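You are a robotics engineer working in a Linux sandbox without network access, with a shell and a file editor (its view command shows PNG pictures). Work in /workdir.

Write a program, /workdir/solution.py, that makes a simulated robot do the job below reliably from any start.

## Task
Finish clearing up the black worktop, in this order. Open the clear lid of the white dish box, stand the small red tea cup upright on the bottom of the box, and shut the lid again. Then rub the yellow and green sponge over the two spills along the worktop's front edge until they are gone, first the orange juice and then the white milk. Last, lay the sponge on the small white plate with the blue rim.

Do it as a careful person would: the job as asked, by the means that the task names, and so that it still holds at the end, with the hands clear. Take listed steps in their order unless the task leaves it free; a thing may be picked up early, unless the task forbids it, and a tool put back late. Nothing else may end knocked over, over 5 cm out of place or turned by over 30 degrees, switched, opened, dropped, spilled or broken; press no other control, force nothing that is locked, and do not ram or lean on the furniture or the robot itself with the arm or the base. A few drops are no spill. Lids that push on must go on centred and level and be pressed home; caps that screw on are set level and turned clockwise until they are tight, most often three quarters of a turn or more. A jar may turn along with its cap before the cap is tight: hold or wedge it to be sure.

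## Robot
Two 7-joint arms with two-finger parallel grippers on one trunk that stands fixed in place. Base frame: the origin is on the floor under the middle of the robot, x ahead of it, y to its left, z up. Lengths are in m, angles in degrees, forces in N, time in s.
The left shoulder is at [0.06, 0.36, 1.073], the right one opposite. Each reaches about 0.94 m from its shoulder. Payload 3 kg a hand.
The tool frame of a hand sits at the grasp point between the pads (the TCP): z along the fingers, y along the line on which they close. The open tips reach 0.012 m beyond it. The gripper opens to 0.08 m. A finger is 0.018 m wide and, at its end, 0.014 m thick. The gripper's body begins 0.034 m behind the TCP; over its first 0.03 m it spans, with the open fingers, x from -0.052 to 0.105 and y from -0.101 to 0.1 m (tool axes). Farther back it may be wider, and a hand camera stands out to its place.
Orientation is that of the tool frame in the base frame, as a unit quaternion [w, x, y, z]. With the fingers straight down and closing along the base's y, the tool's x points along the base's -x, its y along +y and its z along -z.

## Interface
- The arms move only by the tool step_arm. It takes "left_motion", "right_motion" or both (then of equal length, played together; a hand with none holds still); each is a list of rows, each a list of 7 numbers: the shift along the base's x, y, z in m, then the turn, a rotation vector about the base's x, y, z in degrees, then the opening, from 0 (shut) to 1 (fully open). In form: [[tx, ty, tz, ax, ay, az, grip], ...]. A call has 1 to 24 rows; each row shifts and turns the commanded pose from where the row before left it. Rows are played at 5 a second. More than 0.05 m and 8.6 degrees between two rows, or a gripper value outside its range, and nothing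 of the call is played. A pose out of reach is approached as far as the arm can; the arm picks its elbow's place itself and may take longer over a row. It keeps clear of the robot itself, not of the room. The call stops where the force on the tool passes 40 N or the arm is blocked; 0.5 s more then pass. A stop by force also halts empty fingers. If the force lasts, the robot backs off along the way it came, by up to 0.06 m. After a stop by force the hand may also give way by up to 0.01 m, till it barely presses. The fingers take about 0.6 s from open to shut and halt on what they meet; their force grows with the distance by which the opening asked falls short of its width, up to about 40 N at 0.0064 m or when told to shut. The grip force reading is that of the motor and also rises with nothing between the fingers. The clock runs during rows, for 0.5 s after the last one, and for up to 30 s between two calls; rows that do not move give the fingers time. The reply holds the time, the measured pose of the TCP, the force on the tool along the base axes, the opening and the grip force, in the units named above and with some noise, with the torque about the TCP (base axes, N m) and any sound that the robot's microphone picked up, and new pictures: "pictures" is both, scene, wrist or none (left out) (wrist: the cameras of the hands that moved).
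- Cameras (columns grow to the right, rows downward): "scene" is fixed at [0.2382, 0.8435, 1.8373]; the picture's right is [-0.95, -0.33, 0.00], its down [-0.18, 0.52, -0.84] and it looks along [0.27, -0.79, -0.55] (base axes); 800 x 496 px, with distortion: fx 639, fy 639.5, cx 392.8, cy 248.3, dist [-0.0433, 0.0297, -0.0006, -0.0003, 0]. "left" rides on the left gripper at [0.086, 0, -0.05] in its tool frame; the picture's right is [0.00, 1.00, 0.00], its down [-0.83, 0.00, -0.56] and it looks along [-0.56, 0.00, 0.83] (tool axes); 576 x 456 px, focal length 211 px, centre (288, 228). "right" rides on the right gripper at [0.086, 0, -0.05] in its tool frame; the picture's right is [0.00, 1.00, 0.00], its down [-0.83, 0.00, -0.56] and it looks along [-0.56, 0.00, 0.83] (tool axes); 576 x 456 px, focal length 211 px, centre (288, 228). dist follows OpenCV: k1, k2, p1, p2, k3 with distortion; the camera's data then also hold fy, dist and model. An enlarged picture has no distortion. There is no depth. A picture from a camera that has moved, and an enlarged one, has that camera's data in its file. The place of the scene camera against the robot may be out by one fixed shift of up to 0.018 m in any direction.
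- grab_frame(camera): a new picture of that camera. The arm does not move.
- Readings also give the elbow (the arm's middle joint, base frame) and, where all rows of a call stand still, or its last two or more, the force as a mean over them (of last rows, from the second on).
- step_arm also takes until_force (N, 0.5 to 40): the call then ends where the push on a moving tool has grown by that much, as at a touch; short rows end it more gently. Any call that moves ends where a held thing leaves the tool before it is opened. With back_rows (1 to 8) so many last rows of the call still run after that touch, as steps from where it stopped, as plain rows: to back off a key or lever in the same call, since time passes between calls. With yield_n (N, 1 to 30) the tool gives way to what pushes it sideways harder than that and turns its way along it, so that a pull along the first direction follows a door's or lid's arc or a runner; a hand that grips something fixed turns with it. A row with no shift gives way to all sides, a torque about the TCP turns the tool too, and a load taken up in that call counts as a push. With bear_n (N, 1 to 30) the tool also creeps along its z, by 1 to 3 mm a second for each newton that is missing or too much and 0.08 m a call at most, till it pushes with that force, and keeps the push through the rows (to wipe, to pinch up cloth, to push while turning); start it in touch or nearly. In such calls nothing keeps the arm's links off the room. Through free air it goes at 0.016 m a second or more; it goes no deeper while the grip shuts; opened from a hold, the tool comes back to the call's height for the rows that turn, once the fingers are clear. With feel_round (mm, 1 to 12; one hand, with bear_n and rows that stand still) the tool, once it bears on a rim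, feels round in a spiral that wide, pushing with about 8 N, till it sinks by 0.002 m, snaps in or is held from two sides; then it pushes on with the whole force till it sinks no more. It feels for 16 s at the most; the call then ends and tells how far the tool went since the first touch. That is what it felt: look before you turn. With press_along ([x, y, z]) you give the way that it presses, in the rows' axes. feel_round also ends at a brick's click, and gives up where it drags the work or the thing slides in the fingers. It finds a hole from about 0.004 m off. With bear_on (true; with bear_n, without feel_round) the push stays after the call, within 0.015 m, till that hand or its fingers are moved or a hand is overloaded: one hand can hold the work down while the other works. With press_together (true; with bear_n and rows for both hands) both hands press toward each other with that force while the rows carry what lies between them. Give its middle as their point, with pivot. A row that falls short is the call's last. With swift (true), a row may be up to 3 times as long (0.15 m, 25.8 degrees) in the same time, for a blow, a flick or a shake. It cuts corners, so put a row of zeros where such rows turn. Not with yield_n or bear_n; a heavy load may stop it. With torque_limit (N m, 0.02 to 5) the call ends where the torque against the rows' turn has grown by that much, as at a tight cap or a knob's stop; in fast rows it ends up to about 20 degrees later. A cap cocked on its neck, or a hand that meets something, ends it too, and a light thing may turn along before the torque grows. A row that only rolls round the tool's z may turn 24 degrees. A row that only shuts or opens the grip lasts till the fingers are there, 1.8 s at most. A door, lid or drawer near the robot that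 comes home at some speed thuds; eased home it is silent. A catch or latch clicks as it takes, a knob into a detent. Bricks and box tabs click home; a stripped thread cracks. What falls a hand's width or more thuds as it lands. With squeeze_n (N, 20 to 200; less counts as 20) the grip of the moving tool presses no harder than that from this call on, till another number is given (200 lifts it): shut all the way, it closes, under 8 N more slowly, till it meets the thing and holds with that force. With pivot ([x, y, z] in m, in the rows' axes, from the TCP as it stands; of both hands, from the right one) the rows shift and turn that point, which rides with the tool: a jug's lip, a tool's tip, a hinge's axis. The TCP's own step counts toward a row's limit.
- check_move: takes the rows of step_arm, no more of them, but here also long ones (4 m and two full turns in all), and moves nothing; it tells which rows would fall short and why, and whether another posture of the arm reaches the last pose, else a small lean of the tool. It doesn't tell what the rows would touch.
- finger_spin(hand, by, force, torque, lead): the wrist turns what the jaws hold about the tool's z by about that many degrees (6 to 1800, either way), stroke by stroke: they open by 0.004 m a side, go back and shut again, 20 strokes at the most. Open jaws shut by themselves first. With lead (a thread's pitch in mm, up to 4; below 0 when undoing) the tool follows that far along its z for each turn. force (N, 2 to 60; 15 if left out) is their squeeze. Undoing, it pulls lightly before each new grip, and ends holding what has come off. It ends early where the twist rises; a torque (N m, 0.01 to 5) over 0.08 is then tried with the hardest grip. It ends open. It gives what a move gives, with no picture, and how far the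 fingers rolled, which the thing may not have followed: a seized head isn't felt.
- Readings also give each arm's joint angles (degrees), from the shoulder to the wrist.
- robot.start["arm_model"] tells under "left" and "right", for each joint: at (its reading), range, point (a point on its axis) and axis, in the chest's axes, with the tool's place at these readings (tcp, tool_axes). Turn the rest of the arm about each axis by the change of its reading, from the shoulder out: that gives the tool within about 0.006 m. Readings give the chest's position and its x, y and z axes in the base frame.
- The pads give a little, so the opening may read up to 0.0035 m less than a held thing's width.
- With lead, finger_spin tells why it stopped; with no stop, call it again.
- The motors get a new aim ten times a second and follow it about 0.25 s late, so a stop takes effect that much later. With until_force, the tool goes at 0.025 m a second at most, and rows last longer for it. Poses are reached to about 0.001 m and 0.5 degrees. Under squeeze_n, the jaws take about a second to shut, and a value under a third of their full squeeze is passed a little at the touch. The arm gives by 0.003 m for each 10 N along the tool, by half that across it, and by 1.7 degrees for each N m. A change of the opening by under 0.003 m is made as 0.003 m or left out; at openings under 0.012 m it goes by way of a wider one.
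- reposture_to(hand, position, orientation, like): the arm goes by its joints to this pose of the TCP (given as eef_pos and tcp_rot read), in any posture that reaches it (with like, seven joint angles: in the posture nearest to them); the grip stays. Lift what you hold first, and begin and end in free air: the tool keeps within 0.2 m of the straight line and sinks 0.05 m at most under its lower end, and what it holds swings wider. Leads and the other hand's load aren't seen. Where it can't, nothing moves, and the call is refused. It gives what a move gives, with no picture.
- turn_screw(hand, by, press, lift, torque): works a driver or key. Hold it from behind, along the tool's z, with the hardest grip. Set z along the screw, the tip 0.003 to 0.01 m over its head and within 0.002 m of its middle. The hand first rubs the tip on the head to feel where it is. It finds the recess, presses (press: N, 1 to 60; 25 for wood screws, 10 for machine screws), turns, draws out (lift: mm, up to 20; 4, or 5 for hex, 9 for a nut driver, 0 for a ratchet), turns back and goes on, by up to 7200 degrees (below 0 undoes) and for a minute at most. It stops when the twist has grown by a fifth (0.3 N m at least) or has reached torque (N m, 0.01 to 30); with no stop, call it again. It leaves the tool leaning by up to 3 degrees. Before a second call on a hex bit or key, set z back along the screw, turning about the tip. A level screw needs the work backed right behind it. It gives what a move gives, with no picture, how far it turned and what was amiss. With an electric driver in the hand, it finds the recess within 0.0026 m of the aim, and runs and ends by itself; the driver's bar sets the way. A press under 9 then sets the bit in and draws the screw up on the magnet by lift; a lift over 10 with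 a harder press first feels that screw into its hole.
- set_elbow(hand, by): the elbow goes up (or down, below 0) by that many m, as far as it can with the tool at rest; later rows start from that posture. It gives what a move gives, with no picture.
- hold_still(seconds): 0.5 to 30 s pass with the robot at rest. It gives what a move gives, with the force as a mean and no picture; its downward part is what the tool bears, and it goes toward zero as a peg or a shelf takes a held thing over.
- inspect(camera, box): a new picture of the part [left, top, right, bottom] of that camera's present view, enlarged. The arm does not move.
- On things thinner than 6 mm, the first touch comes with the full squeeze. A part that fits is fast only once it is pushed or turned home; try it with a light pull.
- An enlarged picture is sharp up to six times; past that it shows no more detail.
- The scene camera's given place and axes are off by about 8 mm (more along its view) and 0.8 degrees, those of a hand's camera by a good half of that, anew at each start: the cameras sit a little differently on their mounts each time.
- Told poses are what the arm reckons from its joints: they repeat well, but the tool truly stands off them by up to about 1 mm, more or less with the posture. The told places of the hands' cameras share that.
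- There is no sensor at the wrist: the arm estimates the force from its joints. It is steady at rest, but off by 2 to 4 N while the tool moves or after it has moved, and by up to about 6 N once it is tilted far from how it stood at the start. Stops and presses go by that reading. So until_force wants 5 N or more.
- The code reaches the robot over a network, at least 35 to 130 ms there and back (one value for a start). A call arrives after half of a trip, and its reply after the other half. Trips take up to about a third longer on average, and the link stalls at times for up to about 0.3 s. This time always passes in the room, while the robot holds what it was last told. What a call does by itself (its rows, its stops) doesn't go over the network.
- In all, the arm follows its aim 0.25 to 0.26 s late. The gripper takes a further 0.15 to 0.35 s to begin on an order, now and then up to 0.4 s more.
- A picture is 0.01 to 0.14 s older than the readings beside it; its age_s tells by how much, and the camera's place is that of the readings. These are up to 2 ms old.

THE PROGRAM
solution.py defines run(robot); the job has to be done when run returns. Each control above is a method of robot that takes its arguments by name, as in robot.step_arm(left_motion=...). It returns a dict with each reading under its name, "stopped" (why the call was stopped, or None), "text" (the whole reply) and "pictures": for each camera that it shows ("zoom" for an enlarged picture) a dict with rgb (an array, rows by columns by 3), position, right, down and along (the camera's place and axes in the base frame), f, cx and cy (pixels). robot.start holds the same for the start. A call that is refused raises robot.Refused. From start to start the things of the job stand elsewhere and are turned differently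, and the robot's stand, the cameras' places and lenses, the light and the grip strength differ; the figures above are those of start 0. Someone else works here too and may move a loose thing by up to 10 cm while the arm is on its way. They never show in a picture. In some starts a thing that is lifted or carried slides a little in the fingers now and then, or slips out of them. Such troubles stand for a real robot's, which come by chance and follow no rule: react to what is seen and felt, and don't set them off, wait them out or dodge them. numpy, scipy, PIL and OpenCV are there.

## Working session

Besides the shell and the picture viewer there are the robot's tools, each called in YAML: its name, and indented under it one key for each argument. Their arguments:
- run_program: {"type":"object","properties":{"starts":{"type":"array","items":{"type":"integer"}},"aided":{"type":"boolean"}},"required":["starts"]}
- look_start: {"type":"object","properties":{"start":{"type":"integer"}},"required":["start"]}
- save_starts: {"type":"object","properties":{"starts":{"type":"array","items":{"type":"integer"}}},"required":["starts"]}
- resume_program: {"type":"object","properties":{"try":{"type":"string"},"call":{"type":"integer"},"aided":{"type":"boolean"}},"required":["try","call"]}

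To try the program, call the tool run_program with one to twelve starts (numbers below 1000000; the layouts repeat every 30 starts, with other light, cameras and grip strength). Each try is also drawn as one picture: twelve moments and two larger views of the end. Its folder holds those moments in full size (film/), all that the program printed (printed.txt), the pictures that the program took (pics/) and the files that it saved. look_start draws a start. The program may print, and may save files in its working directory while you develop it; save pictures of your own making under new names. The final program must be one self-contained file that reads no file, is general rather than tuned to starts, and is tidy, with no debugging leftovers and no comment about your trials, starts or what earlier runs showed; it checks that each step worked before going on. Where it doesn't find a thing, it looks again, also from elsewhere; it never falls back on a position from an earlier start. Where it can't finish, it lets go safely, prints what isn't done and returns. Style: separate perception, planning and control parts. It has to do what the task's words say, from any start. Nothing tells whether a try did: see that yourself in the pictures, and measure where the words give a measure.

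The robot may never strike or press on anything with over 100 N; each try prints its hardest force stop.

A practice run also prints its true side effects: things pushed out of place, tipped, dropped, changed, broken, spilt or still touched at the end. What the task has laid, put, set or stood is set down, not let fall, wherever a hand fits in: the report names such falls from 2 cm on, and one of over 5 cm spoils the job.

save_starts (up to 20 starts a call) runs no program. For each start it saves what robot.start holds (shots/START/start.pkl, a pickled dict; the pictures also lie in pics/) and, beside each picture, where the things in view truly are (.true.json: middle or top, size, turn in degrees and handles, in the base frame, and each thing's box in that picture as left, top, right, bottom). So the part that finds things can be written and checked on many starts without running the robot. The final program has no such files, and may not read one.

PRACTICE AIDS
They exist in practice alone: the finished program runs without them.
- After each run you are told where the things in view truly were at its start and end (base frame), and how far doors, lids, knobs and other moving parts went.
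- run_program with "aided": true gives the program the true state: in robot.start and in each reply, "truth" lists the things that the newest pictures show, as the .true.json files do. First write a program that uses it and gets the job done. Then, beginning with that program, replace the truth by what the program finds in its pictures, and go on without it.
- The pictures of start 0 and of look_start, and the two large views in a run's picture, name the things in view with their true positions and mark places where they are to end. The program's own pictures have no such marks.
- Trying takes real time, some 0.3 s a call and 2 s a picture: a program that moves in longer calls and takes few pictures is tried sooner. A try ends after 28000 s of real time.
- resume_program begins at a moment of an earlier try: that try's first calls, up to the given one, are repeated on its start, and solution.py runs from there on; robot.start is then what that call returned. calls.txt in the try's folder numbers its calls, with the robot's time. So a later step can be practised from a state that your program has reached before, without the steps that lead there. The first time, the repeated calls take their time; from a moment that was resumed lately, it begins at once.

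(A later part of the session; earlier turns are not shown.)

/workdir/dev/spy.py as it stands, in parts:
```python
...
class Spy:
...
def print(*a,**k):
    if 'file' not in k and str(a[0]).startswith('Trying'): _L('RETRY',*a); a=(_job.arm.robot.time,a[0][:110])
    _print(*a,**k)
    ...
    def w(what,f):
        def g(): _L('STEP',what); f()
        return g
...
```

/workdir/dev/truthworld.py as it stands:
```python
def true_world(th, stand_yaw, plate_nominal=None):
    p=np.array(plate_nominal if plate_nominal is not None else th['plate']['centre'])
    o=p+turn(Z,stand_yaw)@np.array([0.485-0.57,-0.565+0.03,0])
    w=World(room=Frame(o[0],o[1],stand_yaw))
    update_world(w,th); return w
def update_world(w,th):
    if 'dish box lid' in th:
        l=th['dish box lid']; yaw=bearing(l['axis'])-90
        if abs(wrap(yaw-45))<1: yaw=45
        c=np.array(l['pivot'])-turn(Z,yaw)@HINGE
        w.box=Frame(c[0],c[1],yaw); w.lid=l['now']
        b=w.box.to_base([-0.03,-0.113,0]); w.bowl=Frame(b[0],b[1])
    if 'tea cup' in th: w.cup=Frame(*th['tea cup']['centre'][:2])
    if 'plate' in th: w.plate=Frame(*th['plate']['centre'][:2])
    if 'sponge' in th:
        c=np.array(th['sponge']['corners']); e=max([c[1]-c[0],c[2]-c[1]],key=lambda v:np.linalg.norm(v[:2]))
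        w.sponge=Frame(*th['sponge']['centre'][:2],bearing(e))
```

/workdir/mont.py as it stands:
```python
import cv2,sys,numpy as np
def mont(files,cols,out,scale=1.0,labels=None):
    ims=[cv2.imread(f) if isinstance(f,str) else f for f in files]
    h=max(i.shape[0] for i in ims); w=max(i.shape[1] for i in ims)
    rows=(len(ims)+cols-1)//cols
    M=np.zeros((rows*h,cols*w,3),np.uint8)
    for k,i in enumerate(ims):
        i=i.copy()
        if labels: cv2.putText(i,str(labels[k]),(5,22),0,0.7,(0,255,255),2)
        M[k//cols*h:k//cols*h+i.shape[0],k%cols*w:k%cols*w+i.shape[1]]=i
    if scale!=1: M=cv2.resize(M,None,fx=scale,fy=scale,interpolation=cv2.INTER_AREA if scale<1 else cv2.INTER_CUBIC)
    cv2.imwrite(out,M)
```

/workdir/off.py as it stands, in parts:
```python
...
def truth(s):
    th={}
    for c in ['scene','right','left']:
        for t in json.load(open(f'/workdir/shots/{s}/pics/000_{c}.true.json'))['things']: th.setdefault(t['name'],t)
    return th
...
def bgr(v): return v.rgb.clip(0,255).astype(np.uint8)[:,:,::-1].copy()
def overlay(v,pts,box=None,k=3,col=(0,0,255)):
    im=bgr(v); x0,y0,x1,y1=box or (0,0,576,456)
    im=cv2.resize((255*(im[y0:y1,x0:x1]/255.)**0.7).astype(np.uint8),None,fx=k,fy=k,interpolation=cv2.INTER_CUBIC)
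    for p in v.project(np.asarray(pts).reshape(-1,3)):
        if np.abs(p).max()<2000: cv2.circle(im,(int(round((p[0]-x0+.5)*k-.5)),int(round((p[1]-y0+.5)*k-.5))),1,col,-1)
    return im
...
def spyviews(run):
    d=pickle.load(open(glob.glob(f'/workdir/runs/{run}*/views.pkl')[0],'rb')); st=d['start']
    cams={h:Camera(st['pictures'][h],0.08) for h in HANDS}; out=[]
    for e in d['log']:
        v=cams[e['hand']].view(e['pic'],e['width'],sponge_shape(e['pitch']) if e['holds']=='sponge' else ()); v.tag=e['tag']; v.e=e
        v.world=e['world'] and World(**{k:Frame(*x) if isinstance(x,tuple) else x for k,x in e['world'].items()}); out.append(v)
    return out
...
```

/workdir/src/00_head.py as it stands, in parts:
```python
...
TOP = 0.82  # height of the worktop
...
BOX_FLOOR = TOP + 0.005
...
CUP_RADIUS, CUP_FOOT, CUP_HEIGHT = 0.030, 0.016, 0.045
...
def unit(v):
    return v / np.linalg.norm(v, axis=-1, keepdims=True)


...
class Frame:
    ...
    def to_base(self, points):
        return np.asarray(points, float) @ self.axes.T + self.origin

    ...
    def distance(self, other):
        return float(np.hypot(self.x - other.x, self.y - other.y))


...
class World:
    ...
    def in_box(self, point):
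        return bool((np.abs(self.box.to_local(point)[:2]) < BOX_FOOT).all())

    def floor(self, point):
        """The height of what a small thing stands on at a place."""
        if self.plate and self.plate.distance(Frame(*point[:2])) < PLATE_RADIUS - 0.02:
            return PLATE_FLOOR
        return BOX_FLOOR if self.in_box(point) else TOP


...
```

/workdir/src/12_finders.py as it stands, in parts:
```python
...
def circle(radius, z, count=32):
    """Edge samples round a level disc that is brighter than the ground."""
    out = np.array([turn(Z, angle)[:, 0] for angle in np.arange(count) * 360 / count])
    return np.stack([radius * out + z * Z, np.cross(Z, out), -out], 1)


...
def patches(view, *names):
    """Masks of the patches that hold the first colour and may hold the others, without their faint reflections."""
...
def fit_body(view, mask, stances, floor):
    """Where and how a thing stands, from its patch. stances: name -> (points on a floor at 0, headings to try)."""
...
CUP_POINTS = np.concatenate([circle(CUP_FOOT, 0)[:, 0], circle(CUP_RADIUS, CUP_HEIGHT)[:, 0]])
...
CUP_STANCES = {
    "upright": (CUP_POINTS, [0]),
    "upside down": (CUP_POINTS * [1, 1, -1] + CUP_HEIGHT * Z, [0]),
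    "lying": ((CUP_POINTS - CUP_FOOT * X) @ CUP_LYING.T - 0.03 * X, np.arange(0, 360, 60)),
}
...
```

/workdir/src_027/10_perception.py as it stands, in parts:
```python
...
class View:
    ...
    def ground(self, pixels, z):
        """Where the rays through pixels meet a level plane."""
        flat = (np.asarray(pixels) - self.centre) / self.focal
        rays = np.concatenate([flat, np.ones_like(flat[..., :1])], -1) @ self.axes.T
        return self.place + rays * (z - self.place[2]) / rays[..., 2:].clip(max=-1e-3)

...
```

```bash
cd /workdir; cat src/40_job.py
```

```text
class Mover:
    """Brings the hands to where a step begins, and out of trouble. One arm works while the other one rests."""

    def __init__(self, arms, world):
        self.arms, self.world = arms, world
        for arm in arms:
            room = Space(world, self.other(arm).spheres(RESTS[0])).clearance(arm.chain, RESTS)
            arm.rest = RESTS[room.clip(max=0.06).argmax()]

    def other(self, arm):
        return self.arms[self.arms[0] is arm]

    def space(self, arm, opening=None, touch=(), **changes):
        other = self.other(arm)
        return Space(replace(self.world, **changes), other.spheres(other.rest),
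                     arm.width if opening is None else opening, touch, arm.load)

    def park(self, arm):
        if np.abs(arm.joints - arm.rest).max() > 5:
            other = self.other(arm)
            arm.take_posture(arm.rest, Space(self.world, other.spheres(other.joints), arm.width, load=arm.load))

    def begin(self, arm, options, spaces, what, least=0.0):
        """Choose among the ways to do a step, and bring the hand to the first pose of the chosen one."""
        self.park(self.other(arm))
        free = self.space(arm)
        best = best_options(arm.chain, options, spaces, arm.joints, least=least)
        if arm.holds:  # a load stays low and level if the arm can carry it there without a change of posture
            routed = [replace(o, poses=route + o.poses, cost=o.cost + 0.1 * i)
                      for o in sorted(options, key=lambda o: o.cost)[:60]
                      for i, route in enumerate(carry_routes(arm.aim, o.poses[0], self.world.room))]
            level = best_options(arm.chain, routed, [free] * 3 + spaces, arm.joints, reposture=False, least=least)
            if level and (not best or level[0].cost < best[0].cost + 3):
                arm.go(level[0].poses[:4])
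                arm.aim = arm.pose
                return replace(level[0], poses=level[0].poses[3:])
        if not best:
            raise NoWay(f"the {arm.name} arm has no way to {what}")
        return self.enter(arm, best[0])

    def enter(self, arm, option):
        self.park(self.other(arm))
        arm.take_posture(option.posture, self.space(arm))
        arm.go(option.poses[:1])
        arm.aim = arm.pose
        return option

    def look(self, arm, target, distance, avoid=()):
        """A view of a place, taken from none of the camera places in `avoid`."""
        space = self.space(arm)
        options = look_options(target, self.world.room.yaw, distance, space, 26.0 if arm.holds else 8.0, avoid)
        self.begin(arm, options, [space], "look", 0.005)
        return arm.view()

    def retreat(self, arm):
        """Draw a hand out of a tight place by the straight way that has most room."""
        space = self.space(arm)

        def room(poses):
            return space.hand_room(*map(np.array, zip(*poses)))

        arm.aim = arm.pose
        if room([arm.pose])[0] < 0.015:
            way = max(retreat_options(arm.pose, self.world.room), key=lambda poses: room(poses).clip(max=0.03).sum())
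            arm.move(way[-1:], 0.005, until_force=20)


# ======================================================================================
# The job
# ======================================================================================

def first_sight(robot, arms):
    """The kitchen as the hands' cameras show it from where they start, or from a little elsewhere."""
    views = [arm.camera.view(robot.start["pictures"][arm.name], arm.width) for arm in arms]
    for shift in (-0.08 * X, -0.05 * Z, None):
        room = find_room(views)
        box = room and find_box(views, room)
        if box:
            world = World(room, box, find_lid(views, box) or 0.0, plate=find_plate(views, room))
            for name, find in (("cup", find_cup), ("sponge", find_sponge)):
                seen = [sighting for view in views if (sighting := find(view, world))]
                setattr(world, name, min(seen, key=lambda s: s.error).place if seen else None)
            return world
        if shift is not None:
            for arm in arms:
                arm.move(shifted([arm.aim], shift))
            views = [arm.view() for arm in arms]
    raise Failure("the worktop and the dish box were not found")


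class Job:
    def __init__(self, robot):
        readings = dict(robot.start)
        self.arms = [Arm(robot, name, readings) for name in HANDS]
        self.world = first_sight(robot, self.arms)
        self.mover = Mover(self.arms, self.world)
        front = self.world.box.origin - RIM_HALF[0] * self.world.room.axes[:, 0]
        self.arm = min(self.arms, key=lambda arm: np.linalg.norm(arm.chain.shoulder - front))
        self.failures = 0  # of the step at hand
        self.box_home = None  # where the box belongs while it is drawn forward

    # ---- trying again

    def persist(self, step, *args, tries=6):
        """Do a step; where it goes wrong, get the hands clear and begin it anew."""
        for self.failures in range(tries):
            try:
                return step(*args)
            except Failure as failure:
                self.recover()
                if self.failures == tries - 1:
                    raise
                print(f"Trying again, as {failure}.")

    def recover(self):
        for arm in self.arms:
            if arm.holds:
                arm.wait(1.5)
                if not arm.grips():
                    setattr(self.world, arm.holds, Frame(*arm.pose[0][:2]))
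                    arm.holds = None
            self.mover.retreat(arm)

    def check_hold(self):
        if not self.arm.grips():
            raise Failure(f"the {self.arm.holds} is not in the hand")

    # ---- looking

    def survey(self):
        """See where the box is and how far its lid is open."""
        arm, world, eyes = self.arm, self.world, []
        if not arm.holds:
            arm.set_fingers(MAX_OPENING)
        for _ in range(3):
            self.mover.begin(arm, survey_options(world.box, world.room.yaw, eyes), [self.mover.space(arm)],
                             "see the box", 0.005)
            view = arm.view()
            eyes.append(view.place)
            world.room = refine_room([view], world.room)
            for locate in (lambda: refine_box([view], world.box), lambda: find_box([view], world.room)):
                box = locate()
                lid = box and find_lid([view], box)
                if lid is not None:
                    world.box, world.lid = box, min(lid, LID_OPEN) * (lid > LID_SHUT)
                    return view
        raise Failure("the box and its lid were not made out")

    def seek(self, what, find, near, distance=0.24):
        """Look for a thing where it was last seen, then from elsewhere and all over the worktop."""
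        world, eyes = self.world, []
        places = [(near.origin, distance), (near.origin, 0.36)] if near else []
        places += [(world.room.to_base([x, y, 0]), 0.36) for x, y in ((0.07, 0.3), (0.3, 0.55), (0.1, 0.7), (0.1, 0.0))]
        for place, distance in places + [(world.box.origin, 0.36)]:
            try:
                view = self.mover.look(self.arm, at_height(place, TOP + 0.02), distance, eyes)
            except NoWay:
                continue
            eyes.append(view.place)
            world.room = refine_room([view], world.room, BOARD_EDGE)
            found = find(view)
            if found:
                return found
        raise Failure(f"the {what} was not found")

    def confirm(self, arm, name, tolerance):
        """Look at the cup or the sponge again from close by. Gives its shift; more than a little ends the step."""
        world, view = self.world, arm.view()
        was, seen = getattr(world, name), {"cup": find_cup, "sponge": find_sponge}[name](view, world)
        if not seen:
            raise Failure(f"the {name} is no longer where it was")
        turned = wrap(seen.place.yaw - was.yaw, 180) if name == "sponge" else 0.0
        now = Frame(seen.place.x, seen.place.y, was.yaw + turned)
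        setattr(world, name, now)
        if now.distance(was) + 0.001 * abs(turned) > tolerance:
            raise Failure(f"the {name} has moved")
        return now.origin - was.origin

    # ---- the lid

    def sight_tab(self):
        """From close before the tab, see more exactly where it is."""
        world, view = self.world, self.arm.view()
        if world.lid:
            box, lid, share = fit_tab([view], world.box, world.lid, 0.006, (14, 8, 4, 2))
        else:
            box, lid, share = refine_box([view], world.box), 0.0, 1.0
        if not box or share < 0.5 or box.distance(world.box) > 0.02:
            raise Failure("the lid's tab is not where it was")
        world.box, world.lid = box, max(lid, 0.0)

    def swing_lid(self, end):
        """Lift the lid by its tab, or press it down by its tab, with the shut fingertips."""
        arm, world, mover = self.arm, self.world, self.mover
        arm.set_fingers(0.0)
        angles = [world.lid] + [angle for angle, _, _ in lid_stages(world.lid, end)] + [end]
        spaces = [mover.space(arm, touch=("lid", "rim"), lid=angle) for angle in angles]
        style = mover.begin(arm, lid_options(world.box, world.lid, end), spaces, "swing the lid", -0.003).note
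        self.sight_tab()
        poses = lid_poses(world.box, world.lid, end, style)
        try:
            arm.go(poses[:2], 0.02)
            arm.go(poses[2:-3], 0.012)
            if end:
                arm.go(poses[-3:-2], 0.005)
            else:
                arm.go([raised(poses[-3], 0.009)], 0.005)
                arm.move(poses[-3:-2], 0.0015, until_force=6)
            arm.go(poses[-2:-1], 0.02)
        finally:
            hand = world.box.to_local(arm.pose[0]) - HINGE
            world.lid = float(np.clip(np.degrees(np.arctan2(hand[2], -hand[0])), *sorted((world.lid, end))))
            arm.move([withdrawn(arm.aim, 0.06)], 0.02)
        world.lid = end

    def shift_box(self, shift):
        """Slide the box by the tab of its lid, which is left just ajar."""
        arm, world, mover = self.arm, self.world, self.mover
        arm.set_fingers(PINCH_OPENING)
        before, after = (mover.space(arm, touch=("lid", "rim"), box=box) for box in (world.box, world.box.moved(shift)))
        spaces = [before] * 3 + [after if shift @ world.box.axes[:, 0] > 0 else before, after]
        style = mover.begin(arm, pinch_options(world.box, world.lid, shift), spaces, "take the lid's tab").note
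        self.sight_tab()
        poses = pinch_poses(world.box, world.lid, shift, style)
        try:
            arm.go(poses[:2], 0.01)
            arm.set_fingers(0.0, squeeze_n=40)
            if arm.width < 0.004:
                raise Failure("the fingers missed the lid's tab")
            arm.go(poses[2:4], 0.007)
            world.box, world.lid = world.box.moved(shift), 2.0
        finally:
            arm.set_fingers(PINCH_OPENING)
            arm.move([withdrawn(arm.aim, 0.05)], 0.02)
        self.survey()

    def open_lid(self):
        world = self.world
        self.survey()
        if world.lid < LID_WIDE:
            if lid_overhang(world) > -0.005:
                self.box_home = self.box_home or world.box
                self.shift_box(-(lid_overhang(world) + 0.03) * world.room.axes[:, 0])
            if lid_overhang(world) > -0.005:
                raise Failure("the box is still too near the wall")
            self.swing_lid(LID_OPEN)
            self.survey()
        if world.lid < LID_WIDE:
            raise Failure("the lid did not stay open")

    def shut_lid(self):
        """Bring the lid down till it is ajar, put the box back if it was moved, and press the lid shut."""
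        world = self.world
        self.survey()
        if world.lid > 2 * LID_AJAR:
            self.swing_lid(LID_AJAR)
        if self.box_home and self.box_home.distance(world.box) > 0.03:
            self.shift_box(self.box_home.origin - world.box.origin - 0.012 * world.room.axes[:, 0])
            if self.box_home.distance(world.box) > 0.03:
                raise Failure("the box is not back in its place")
        self.swing_lid(0.0)
        self.survey()
        if world.lid > LID_SHUT + 0.5 * self.failures:
            raise Failure("the lid did not shut")

    # ---- taking and putting down

    def close_on(self, name, poses, tolerance):
        """From over the cup or the sponge, bring the open fingers round it. Gives the poses as they were corrected."""
        poses = shifted(poses, self.confirm(self.arm, name, tolerance))
        self.arm.go(poses[1:2], 0.02)
        self.arm.feel_way(poses[2])
        if name == "cup":
            self.confirm(self.arm, name, 0.008)
        self.arm.set_fingers(0.0 if name == "cup" else SPONGE_SQUEEZED, squeeze_n=20)
        if not self.arm.grips():
            self.arm.set_fingers(MAX_OPENING)
            raise Failure(f"the fingers missed the {name}")
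        return poses

    def put_down(self, poses, opening=MAX_OPENING):
        """Lower what the hand holds along poses until it rests, let it go, and go back the same way."""
        arm, down = self.arm, poses[-1]
        arm.go(poses[:-1], 0.02)
        self.check_hold()
        height = arm.touch_down(down)
        if not -0.012 < height < 0.02:
            arm.go(poses[-2::-1], 0.02)
            raise Failure(f"the {arm.holds} did not come to rest")
        if arm.holds == "sponge":  # it is let spring back first
            arm.go([raised(down, height + 0.003)], 0.005)
        arm.set_fingers(opening)
        setattr(self.world, arm.holds, Frame(*down[0][:2], bearing(down[1][:, 0])))
        arm.holds = None
        arm.go(poses[-2::-1], 0.025)

    def set_aside(self):
        """Put down on the worktop whatever is still in the hand."""
        arm = self.arm
        if arm.holds:
            options = set_aside_options(self.world, CUP_GRIP if arm.holds == "cup" else SPONGE_GRIP, arm.grip_pitch)
            spaces = [self.mover.space(arm, MAX_OPENING, ("worktop",))] * 2
            self.put_down(self.mover.begin(arm, options, spaces, f"put the {arm.holds} down").poses)
        self.mover.park(arm)

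    # ---- the cup

    def see_cup(self):
        """Find the cup, and tell how it stands."""
        seen = self.seek("tea cup", lambda view: find_cup(view, self.world), self.world.cup)
        self.world.cup = seen.place
        return seen.stance

    def right_cup(self, stance):
        """Turn a fallen cup toward upright."""
        arm, world, mover = self.arm, self.world, self.mover
        spaces = [mover.space(arm, touch=("cup", "worktop"))] * 4 + [mover.space(arm, touch=("worktop",), cup=None)] * 4
        poses = mover.begin(arm, cup_turn_options(world, stance), spaces, "turn the cup upright").poses
        lifted = self.close_on("cup", poses, 0.01)[3]
        try:
            arm.go([lifted, poses[4]], 0.02)
        finally:
            arm.move([raised(arm.aim, -0.04)], 0.004, until_force=5)
            arm.set_fingers(MAX_OPENING)
            world.cup = Frame(*arm.pose[0][:2])
        arm.go(poses[-2:], 0.02)

    def take_cup(self):
        arm, world, mover = self.arm, self.world, self.mover
        spaces = [mover.space(arm, touch=("cup",))] * 3 + [mover.space(arm, 0.055, cup=None)] * 2
        option = mover.begin(arm, cup_pick_options(world), spaces, "take the cup")
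        poses = self.close_on("cup", option.poses, 0.01)
        arm.holds, arm.grip_pitch, world.cup = "cup", option.note, None
        arm.go(poses[3:], 0.02)

    def stow_cup(self):
        arm, world, mover = self.arm, self.world, self.mover
        if not arm.holds:
            arm.set_fingers(MAX_OPENING)
            world.bowl = find_bowl(mover.look(arm, world.box.to_base([-0.02, 0, BOX_FLOOR]), 0.36), world.box)
        for _ in range(6):
            if not arm.holds:
                stance = self.see_cup()
                if stance != "upright":
                    self.right_cup(stance)
                    continue
                if world.in_box(world.cup.origin) and world.cup.distance(world.bowl) > BOWL_RADIUS / 2:
                    return
                self.take_cup()
            self.check_hold()
            options = cup_place_options(world.box, world.bowl, arm.grip_pitch)
            spaces = [mover.space(arm, MAX_OPENING, ("worktop",))] * 2
            self.put_down(mover.begin(arm, options, spaces, "put the cup down").poses)
        raise Failure("the cup does not stand in the box")

    # ---- the sponge

    def slide_sponge(self, pitch):
        """Slide the sponge under two fingertips to where the hand has room to take it."""
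        world, mover = self.world, self.mover
        bare = mover.space(self.arm, MAX_OPENING, ("worktop",), sponge=None)
        wet = np.concatenate([np.zeros((0, 3)), *world.spills.values()])
        goals = handy_goals(self.arm.chain, world.sponge, slide_goals(world.sponge, world.room, bare, wet), pitch,
                            bare, self.arm.joints)
        choices = []
        for arm in self.arms:
            facing = bearing(world.sponge.origin - arm.chain.shoulder)
            options = [replace(o, cost=o.cost + cost + (arm is not self.arm))
                       for goal, cost in goals for o in slide_options(world.sponge, goal, facing)]
            spaces = ([mover.space(arm, DRAG_OPENING, ("sponge", "worktop"))] * 3
                      + [mover.space(arm, DRAG_OPENING, ("worktop",), sponge=None)] * 3)
            choices += [(arm, o) for o in best_options(arm.chain, options, spaces, arm.joints, count=1)]
        if not choices:
            raise NoWay("no hand can bring the sponge within reach")
        arm, option = min(choices, key=lambda choice: choice[1].cost)
        arm.set_fingers(DRAG_OPENING)
        mover.enter(arm, option)
        first = shifted(option.poses[:3], self.confirm(arm, "sponge", 0.02))
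        arm.go(first[1:2], 0.02)
        arm.go(first[2:], 0.006)
        arm.go(option.poses[3:5], 0.015)
        world.sponge = option.note
        arm.go(option.poses[5:], 0.02)
        self.confirm(arm, "sponge", 0.1)
        arm.set_fingers(MAX_OPENING)

    def take_sponge(self):
        arm, world, mover = self.arm, self.world, self.mover
        arm.set_fingers(MAX_OPENING)
        world.sponge = self.seek("sponge", lambda view: find_sponge(view, world), world.sponge, 0.28).place
        pitch = wiping_pitch(arm.chain, world.spills.values())
        for slides in range(4):
            floor = world.floor(world.sponge.origin)
            options = sponge_pick_options(world.sponge, pitch, floor)
            spaces = [mover.space(arm, MAX_OPENING, ("sponge", "worktop", "plate")[:2 + (floor == PLATE_FLOOR)])] * 5
            if slides == 3 or best_options(arm.chain, options, spaces, arm.joints,
                                           least=0.0 if slides > 1 else 0.004 * (1 + self.failures)):
                break
            self.slide_sponge(pitch)
        option = mover.begin(arm, options, spaces, "take the sponge")
        poses = self.close_on("sponge", option.poses, 0.014)
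        arm.holds, arm.grip_pitch, world.sponge = "sponge", option.note, None
        arm.go(poses[3:], 0.02)

    def hold_sponge(self):
        if not self.arm.holds:
            self.take_sponge()
        self.check_hold()

    def see_spills(self):
        world = self.world
        view = self.survey()
        world.plate = find_plate([view], world.room) or world.plate
        for name in SPILLS:
            found = find_spill(view, world, name)
            world.spills[name] = found if found is not None else self.seek(
                name, lambda view: (spill := find_spill(view, world, name)) is not None and [spill], None)[0]

    def spill_left(self, name):
        """Points of a spill that are still wet, as seen from two places."""
        arm, world, views = self.arm, self.world, []
        for _ in range(2):
            views.append(self.mover.look(arm, world.spills[name].mean(0), 0.22, [view.place for view in views]))
            plate = find_plate(views[-1:], world.room)
            if plate and (not world.plate or plate.distance(world.plate) > 0.008):
                world.plate = plate
        return find_rest(views, world, name)

    def rub(self, name, wet):
        arm, world = self.arm, self.world
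        space = self.mover.space(arm, touch=("worktop",))
        options = wipe_options(wet, world.room, space, arm.grip_pitch)
        poses = self.mover.begin(arm, options, [space] * 16, f"wipe up the {name}").poses
        height = arm.touch_down(poses[1])
        self.check_hold()
        arm.go([raised(pose, height) for pose in poses[2:-1]], 0.02)
        arm.go(poses[-1:], 0.02)
        arm.wait(DRYING_TIME)

    def wipe(self, name):
        """Rub until a spill is gone. A drop or two that the sponge cannot get at is given up in the end."""
        self.hold_sponge()
        for rubs in range(5):
            wet = self.spill_left(name)
            if len(wet) * STRIP_STEP ** 2 < (A_DROP if self.failures < 2 else FEW_DROPS):
                return
            if rubs < 4:
                self.rub(name, wet)
        raise Failure(f"some of the {name} is left")

    def sponge_on_plate(self):
        world = self.world
        world.plate = self.seek("plate", lambda view: find_plate([view], world.room), world.plate, 0.28)
        seen = find_sponge(self.arm.view(), world)
        world.sponge = seen.place if seen else world.sponge
        return bool(seen) and seen.place.distance(world.plate) < 0.03

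    def lay_sponge(self):
        arm, world, mover = self.arm, self.world, self.mover
        if not arm.holds and self.sponge_on_plate():
            return
        self.hold_sponge()
        world.plate = self.seek("plate", lambda view: find_plate([view], world.room), world.plate, 0.22)
        spaces = [mover.space(arm, 0.075, ("plate", "worktop"))] * 3
        options = sponge_place_options(world.plate, world.room.yaw, arm.grip_pitch)
        poses = mover.begin(arm, options, spaces, "lay the sponge down").poses
        plate = find_plate([arm.view()], world.room) or world.plate
        if plate.distance(world.plate) > 0.01:
            world.plate = plate
            raise Failure("the plate has moved")
        self.put_down(poses, 0.075)
        if not self.sponge_on_plate():
            raise Failure("the sponge does not lie on the plate")

    def steps(self):
        return [("open the lid", self.open_lid), ("stand the cup in the box", self.stow_cup),
                ("shut the lid", self.shut_lid), ("find the spills", self.see_spills),
                *[(f"wipe up the {name}", lambda name=name: self.wipe(name)) for name in SPILLS],
                ("lay the sponge on the plate", self.lay_sponge)]


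def run(robot):
    try:
        job = Job(robot)
    except Failure as failure:
        print(f"Nothing is done, as {failure}.")
        return
    steps = job.steps()
    for done, (_, step) in enumerate(steps):
        try:
            job.persist(step)
        except Failure as failure:
            print(f"Not done, as {failure}: {'; '.join(what for what, _ in steps[done:])}.")
            with contextlib.suppress(Failure):
                job.persist(job.set_aside)
            return
    print("The worktop is cleared.")
```

```bash
cd /workdir; cat > t18.py <<'EOF'
from off import *
ims=[]
for run,idx in (('028_start145',(9,10)),('028_start158',(7,8))):
    V=spyviews(run)
    for i in idx:
        v=V[i]; w=v.world
        print(run,i,v.tag,v.place)
        for mask in patches(v,'red'):
            mid=np.argwhere(mask).mean(0)[::-1]
            spot=v.ground(mid,TOP+0.02)
            print(' patch',mask.sum(),mid,spot,[(k,round(fit_body(v,mask,{k:s},w.floor(spot)).error,4)) for k,s in CUP_STANCES.items()])
            if w.in_box(spot):
                x,y=mid.astype(int); box=(max(x-40,0),max(y-40,0),max(x-40,0)+80,max(y-40,0)+80)
                s=fit_body(v,mask,{'upright':CUP_STANCES['upright']},w.floor(spot))
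                im=overlay(v,s.place.to_base(CUP_POINTS+BOX_FLOOR*Z),box,5,(0,255,0))
                m=cv2.resize(mask[box[1]:box[3],box[0]:box[2]].astype(np.uint8),None,fx=5,fy=5,interpolation=cv2.INTER_NEAREST)
                cv2.drawContours(im,cv2.findContours(m,cv2.RETR_LIST,cv2.CHAIN_APPROX_NONE)[0],-1,(255,0,0),1)
                ims.append(im)
cv2.imwrite('v/a.png',np.concatenate(ims,1))
EOF
python3 t18.py
```

```text
028_start145 9 look<seek [ 0.655 -0.214  1.05 ]
 patch 2175 [284.41  207.858] [ 0.78  -0.219  0.84 ] [('upright', np.float64(0.0022)), ('upside down', np.float64(0.0033)), ('lying', np.float64(0.0019))]
028_start145 10 look<stow_cup [ 0.628 -0.254  1.168]
 patch 936 [312.226 228.803] [ 0.776 -0.214  0.84 ] [('upright', np.float64(0.0025)), ('upside down', np.float64(0.0023)), ('lying', np.float64(0.0027))]
028_start158 7 look<seek [0.664 0.316 1.058]
 patch 2037 [281.662 204.456] [0.759 0.398 0.84 ] [('upright', np.float64(0.0023)), ('upside down', np.float64(0.003)), ('lying', np.float64(0.002))]
028_start158 8 look<stow_cup [0.651 0.305 1.176]
 patch 946 [318.126 216.   ] [0.755 0.396 0.84 ] [('upright', np.float64(0.0019)), ('upside down', np.float64(0.0018)), ('lying', np.float64(0.0027))]
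```

View /workdir/v/a.png

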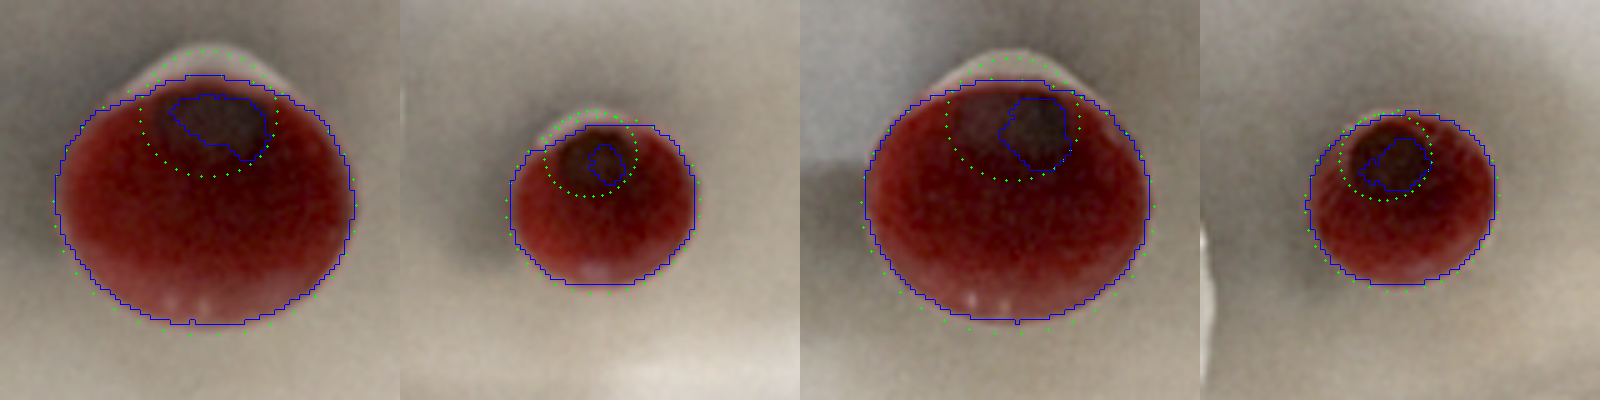

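```bash
cd /workdir; cat > t19.py <<'EOF'
from off import *
ims=[]
runs=sorted(glob.glob('runs/027_*')+glob.glob('runs/028_*'))
for run in runs[:6]:
    V=spyviews(run.split('/')[1])
    row=[]
    for i,v in enumerate(V):
        if v.tag.startswith('confirm<close_on') and len(row)<2 or v.tag=='look<seek' and len(row)==0:
            for mask in patches(v,'red'):
                if mask.sum()<300: continue
                pts=np.argwhere(mask); (y0,x0),(y1,x1)=pts.min(0),pts.max(0); c=((x0+x1)//2,(y0+y1)//2); r=int(max(x1-x0,y1-y0)*0.75)
                im=bgr(v); im=np.pad(im,((200,200),(200,200),(0,0)))[c[1]-r+200:c[1]+r+200,c[0]-r+200:c[0]+r+200]
                row.append(cv2.resize((255*(im/255.)**0.6).astype(np.uint8),(260,260),interpolation=cv2.INTER_CUBIC)); break
    while len(row)<2: row.append(np.zeros((260,260,3),np.uint8))
    ims.append(np.concatenate(row[:2],0))
cv2.imwrite('v/a.png',np.concatenate(ims,1))
print(json.dumps(truth(0),indent=0)[:100]); print([ (k,t.get('size')) for k,t in truth(0).items()])
EOF
python3 t19.py
```

```text
{
"dish box lid": {
"name": "dish box lid",
"centre": [
0.787,
-0.335,
1.081
],
"handles": [
[
0.625
[('dish box lid', None), ('tea cup', [0.06, 0.06, 0.045]), ('dish box', [0.38, 0.24]), ('sponge', None), ('plate', [0.15, 0.143, 0.022]), ('cooker hood fan switch', None), ('cooker hood light switch', None)]
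```

View /workdir/v/a.png

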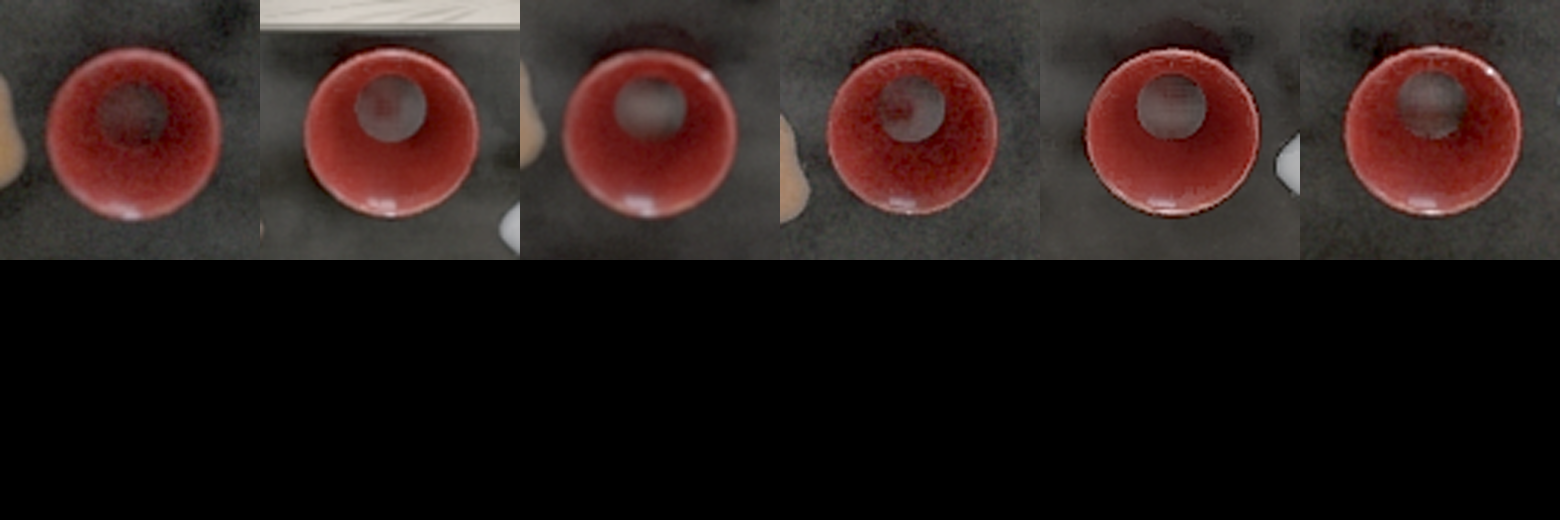

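```bash
cd /workdir; cat > t20.py <<'EOF'
from off import *
runs=sorted(glob.glob('runs/027_*')+glob.glob('runs/028_*'))
ST=dict(CUP_STANCES)
for r in (0.028,0.029,0.030): ST[f'mouth{r}']=(circle(r,CUP_HEIGHT)[:,0],[0])
print(list(ST))
for run in runs:
    V=spyviews(run.split('/')[1])
    for i,v in enumerate(V):
        w=v.world
        if not w or v.e['holds']=='cup': continue
        if v.tag.split('<')[0] in ('survey','sight_tab'): continue
        if w.lid<60: continue
        for mask in patches(v,'red'):
            if mask.sum()<200: continue
            spot=v.ground(np.argwhere(mask).mean(0)[::-1],TOP+0.02)
            e=[fit_body(v,mask,{k:s},w.floor(spot)) for k,s in ST.items()]
            print(run[-3:],i,v.tag[:18].ljust(18),w.in_box(spot),mask.sum(),'d',round(np.linalg.norm(v.place-spot),2),'tilt',int(np.degrees(np.arccos(unit(v.place-spot)[2]))),np.array([x.error*1000 for x in e]).round(1),'dxy',round(e[0].place.distance(e[4].place)*1000,1))
EOF
python3 t20.py
```

```text
['upright', 'upside down', 'lying', 'mouth0.028', 'mouth0.029', 'mouth0.03']
120 3 look<take_cup      False 2268 d 0.36 tilt 20 [0.7 4.1 2.3 2.7 1.6 0.7] dxy 1.0
120 4 look<seek          False 2684 d 0.24 tilt 14 [0.7 5.9 2.8 2.5 1.5 0.6] dxy 0.6
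120 5 confirm<take_cup   False 5039 d 0.17 tilt 38 [0.2 3.9 2.  2.7 2.1 1.6] dxy 3.4
120 6 confirm<take_cup   False 287 d 0.07 tilt 41 [22.7 18.7 20.5 13.6 13.9 14.3] dxy 19.1
120 6 confirm<take_cup   False 11747 d 0.12 tilt 63 [2.  5.1 3.6 3.9 4.1 4.3] dxy 17.0
120 8 stow_cup<persist   True 2016 d 0.27 tilt 21 [1.5 2.1 2.4 0.5 0.5 1.4] dxy 0.8
121 3 look<take_cup      False 242 d 0.36 tilt 23 [3.  1.5 2.2 1.8 2.  2.3] dxy 4.2
121 4 look<seek          False 2378 d 0.24 tilt 17 [0.3 4.9 2.4 2.1 1.1 0.3] dxy 0.5
121 5 confirm<take_cup   False 5113 d 0.17 tilt 42 [0.4 4.  1.9 3.1 2.5 2.1] dxy 4.1
121 6 confirm<take_cup   False 10900 d 0.12 tilt 67 [2.  5.1 4.  4.3 4.5 4.7] dxy 19.8
121 8 stow_cup<persist   True 2026 d 0.27 tilt 24 [1.2 2.3 2.1 0.7 0.2 1.1] dxy 0.6
122 3 look<take_cup      False 2581 d 0.35 tilt 19 [1.  5.  2.5 3.5 2.1 0.9] dxy 0.7
122 4 look<seek          False 2445 d 0.24 tilt 17 [0.6 5.3 2.5 2.3 1.4 0.5] dxy 0.5
122 5 confirm<take_cup   False 5281 d 0.17 tilt 39 [0.3 3.9 2.1 2.7 2.1 1.7] dxy 3.6
122 6 confirm<take_cup   False 11921 d 0.11 tilt 65 [2.4 5.1 4.1 4.1 4.3 4.6] dxy 17.5
122 8 stow_cup<persist   True 2152 d 0.27 tilt 22 [1.5 2.2 2.2 0.6 0.4 1.3] dxy 0.7
123 3 look<take_cup      False 666 d 0.36 tilt 21 [0.9 1.3 0.8 0.6 0.4 0.4] dxy 1.9
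123 4 look<seek          False 2515 d 0.24 tilt 16 [0.4 5.2 2.4 2.2 1.2 0.3] dxy 0.5
123 5 confirm<take_cup   False 5317 d 0.17 tilt 39 [0.5 3.8 2.  2.6 2.  1.6] dxy 3.6
123 6 confirm<take_cup   False 9550 d 0.11 tilt 62 [2.4 5.6 4.4 3.6 3.8 4. ] dxy 23.8
123 6 confirm<take_cup   True 243 d 0.24 tilt 78 [15.3 12.8 14.8  9.3  9.6  9.9] dxy 114.9
123 8 stow_cup<persist   True 2088 d 0.27 tilt 22 [1.3 2.2 2.3 0.7 0.3 1.1] dxy 0.6
124 3 look<take_cup      False 1542 d 0.36 tilt 22 [0.4 2.2 1.5 1.2 0.6 0.2] dxy 1.5
124 4 look<seek          False 2292 d 0.24 tilt 17 [0.2 4.6 2.3 1.7 0.8 0.2] dxy 0.4
124 5 confirm<take_cup   False 592 d 0.14 tilt 23 [19.9 16.3 17.6 15.2 15.8 16.5] dxy 3.5
124 5 confirm<take_cup   False 5228 d 0.17 tilt 39 [0.3 3.8 1.9 2.6 2.  1.6] dxy 2.9
124 6 confirm<take_cup   False 490 d 0.06 tilt 32 [22.6 17.5 19.3 12.5 12.8 13.1] dxy 8.6
124 6 confirm<take_cup   False 1150 d 0.07 tilt 42 [19.2 14.3 16.4 10.9 11.2 11.5] dxy 16.6
124 6 confirm<take_cup   False 12689 d 0.12 tilt 65 [1.6 5.5 3.8 4.  4.2 4.4] dxy 15.7
124 8 stow_cup<persist   True 2140 d 0.27 tilt 22 [1.1 2.6 2.1 0.9 0.3 1. ] dxy 0.7
125 3 look<take_cup      False 2437 d 0.36 tilt 18 [0.3 3.6 2.3 2.4 1.3 0.3] dxy 0.4
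125 4 look<seek          False 2218 d 0.25 tilt 18 [0.3 4.6 2.3 2.  1.1 0.3] dxy 0.3
125 5 confirm<take_cup   False 4831 d 0.18 tilt 40 [0.3 3.7 1.8 2.9 2.4 2. ] dxy 3.8
125 6 confirm<take_cup   False 10477 d 0.12 tilt 65 [1.9 5.  3.8 4.1 4.3 4.6] dxy 19.0
125 8 stow_cup<persist   True 1967 d 0.27 tilt 23 [1.1 2.2 2.1 0.8 0.2 1. ] dxy 0.6
126 3 look<take_cup      False 1506 d 0.36 tilt 21 [0.3 2.2 1.5 1.1 0.5 0.2] dxy 1.2
126 4 look<seek          False 2327 d 0.25 tilt 15 [0.2 5.  2.3 1.9 1.  0.1] dxy 0.4
126 5 confirm<take_cup   False 4890 d 0.17 tilt 38 [0.5 3.6 1.8 2.4 1.8 1.6] dxy 3.0
126 6 confirm<take_cup   False 213 d 0.06 tilt 33 [23.2 18.5 20.1 13.6 14.  14.3] dxy 12.9
126 6 confirm<take_cup   False 1642 d 0.07 tilt 39 [19.8 14.9 16.6 11.9 12.2 12.6] dxy 12.7
126 6 confirm<take_cup   False 10670 d 0.12 tilt 63 [2.3 4.4 3.4 4.2 4.4 4.7] dxy 19.3
126 8 stow_cup<persist   True 1895 d 0.28 tilt 23 [1.3 2.1 2.3 0.7 0.3 1.2] dxy 0.6
127 3 look<take_cup      False 1410 d 0.36 tilt 22 [0.5 2.4 1.5 1.1 0.5 0.2] dxy 1.3
127 4 look<seek          False 2339 d 0.24 tilt 16 [0.2 4.8 2.4 1.8 0.9 0.2] dxy 0.4
127 5 confirm<take_cup   False 1109 d 0.14 tilt 21 [18.2 14.2 15.9 13.7 14.4 15.1] dxy 1.5
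127 5 confirm<take_cup   False 5273 d 0.17 tilt 38 [0.4 4.  2.  2.4 1.8 1.4] dxy 3.0
127 6 confirm<take_cup   False 3669 d 0.06 tilt 37 [18.6 12.7 14.8 10.4 10.7 11. ] dxy 7.2
127 6 confirm<take_cup   False 12386 d 0.12 tilt 64 [2.  5.  3.7 4.1 4.3 4.6] dxy 15.5
127 8 stow_cup<persist   True 2107 d 0.27 tilt 21 [1.2 2.4 2.2 0.8 0.2 1.1] dxy 0.6
128 3 look<take_cup      False 2111 d 0.35 tilt 22 [0.4 2.5 1.7 1.7 0.9 0.4] dxy 1.0
128 4 look<seek          False 2661 d 0.24 tilt 18 [0.5 5.1 2.3 2.2 1.3 0.4] dxy 0.5
128 5 confirm<take_cup   False 6045 d 0.16 tilt 40 [0.5 4.  2.2 2.7 2.2 1.7] dxy 4.1
128 6 confirm<take_cup   False 13367 d 0.11 tilt 67 [1.8 6.  4.6 3.8 3.9 4.2] dxy 17.8
128 6 confirm<take_cup   True 441 d 0.28 tilt 81 [13.4 11.8 13.1  5.1  5.3  5.5] dxy 118.7
128 8 stow_cup<persist   True 2214 d 0.26 tilt 22 [1.1 2.5 2.3 0.9 0.2 1. ] dxy 0.6
133 3 look<take_cup      False 2229 d 0.35 tilt 20 [0.2 3.7 2.3 2.2 1.1 0.2] dxy 0.9
133 4 look<seek          False 2372 d 0.24 tilt 17 [0.3 4.9 2.5 2.  1.1 0.3] dxy 0.5
133 5 confirm<take_cup   False 5296 d 0.17 tilt 40 [0.3 3.9 2.  2.7 2.2 1.7] dxy 3.5
133 6 confirm<take_cup   False 11658 d 0.12 tilt 65 [1.9 5.1 3.8 4.2 4.4 4.6] dxy 17.0
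133 8 stow_cup<persist   True 1996 d 0.27 tilt 23 [1.2 2.3 2.  0.8 0.2 1. ] dxy 0.5
134 3 look<take_cup      False 1743 d 0.35 tilt 21 [0.4 3.1 1.7 1.7 0.9 0.3] dxy 1.1
134 4 look<seek          False 2383 d 0.24 tilt 18 [0.4 4.9 2.4 2.1 1.2 0.3] dxy 0.4
134 5 confirm<take_cup   False 5407 d 0.16 tilt 41 [0.5 3.7 1.9 2.7 2.2 1.9] dxy 3.8
134 6 confirm<take_cup   False 379 d 0.05 tilt 33 [22.4 17.1 19.4 10.8 11.  11.2] dxy 12.6
134 6 confirm<take_cup   False 12740 d 0.12 tilt 68 [2.9 5.  4.7 4.5 4.7 4.9] dxy 20.1
134 8 stow_cup<persist   True 2138 d 0.26 tilt 23 [1.3 2.2 2.2 0.6 0.3 1.2] dxy 0.7
135 3 look<take_cup      False 2380 d 0.35 tilt 20 [0.8 3.7 1.7 2.3 1.3 0.8] dxy 0.1
135 4 look<seek          False 2521 d 0.24 tilt 15 [0.3 5.4 2.5 2.1 1.2 0.2] dxy 0.5
135 5 confirm<take_cup   False 5341 d 0.17 tilt 39 [0.6 3.6 2.  2.3 1.7 1.5] dxy 3.3
135 6 confirm<take_cup   False 12445 d 0.12 tilt 65 [2.  5.2 4.  4.  4.3 4.6] dxy 18.0
135 8 stow_cup<persist   True 2076 d 0.27 tilt 22 [0.9 2.4 2.1 1.  0.2 0.9] dxy 0.5
145 5 look<stow_cup      False 1265 d 0.35 tilt 21 [0.4 2.5 1.5 1.2 0.7 0.3] dxy 1.3
145 6 look<seek          False 2743 d 0.24 tilt 15 [0.7 5.9 2.8 2.5 1.6 0.6] dxy 0.7
145 7 confirm<close_on   False 5553 d 0.16 tilt 39 [0.4 3.8 2.1 2.4 1.9 1.5] dxy 3.2
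145 8 confirm<close_on   False 12805 d 0.11 tilt 65 [1.9 5.2 3.9 4.2 4.4 4.6] dxy 16.7
145 9 look<seek          True 2175 d 0.24 tilt 30 [2.2 3.3 1.9 0.6 0.5 1.3] dxy 1.1
145 10 look<stow_cup      True 936 d 0.36 tilt 25 [2.5 2.3 2.7 0.6 1.1 2.1] dxy 0.4
145 11 look<seek          True 2272 d 0.24 tilt 29 [1.8 3.1 1.8 0.7 0.4 1.2] dxy 0.9
158 3 look<stow_cup      False 2364 d 0.36 tilt 21 [0.6 3.5 2.4 2.9 1.6 0.5] dxy 0.4
158 4 look<seek          False 2552 d 0.24 tilt 15 [0.5 5.4 2.4 2.2 1.3 0.5] dxy 0.5
158 5 confirm<close_on   False 5030 d 0.17 tilt 38 [0.6 3.6 1.9 2.3 1.8 1.5] dxy 3.4
158 6 confirm<close_on   False 9279 d 0.11 tilt 61 [2.7 4.2 3.4 4.1 4.3 4.6] dxy 20.1
158 7 look<seek          True 2037 d 0.25 tilt 29 [2.3 3.  2.  0.3 0.7 1.5] dxy 1.4
158 8 look<stow_cup      True 946 d 0.36 tilt 22 [1.9 1.8 2.7 0.3 0.8 1.8] dxy 0.4
158 9 look<seek          True 3685 d 0.2 tilt 14 [1.3 5.  2.4 0.7 0.3 1.1] dxy 0.7
```

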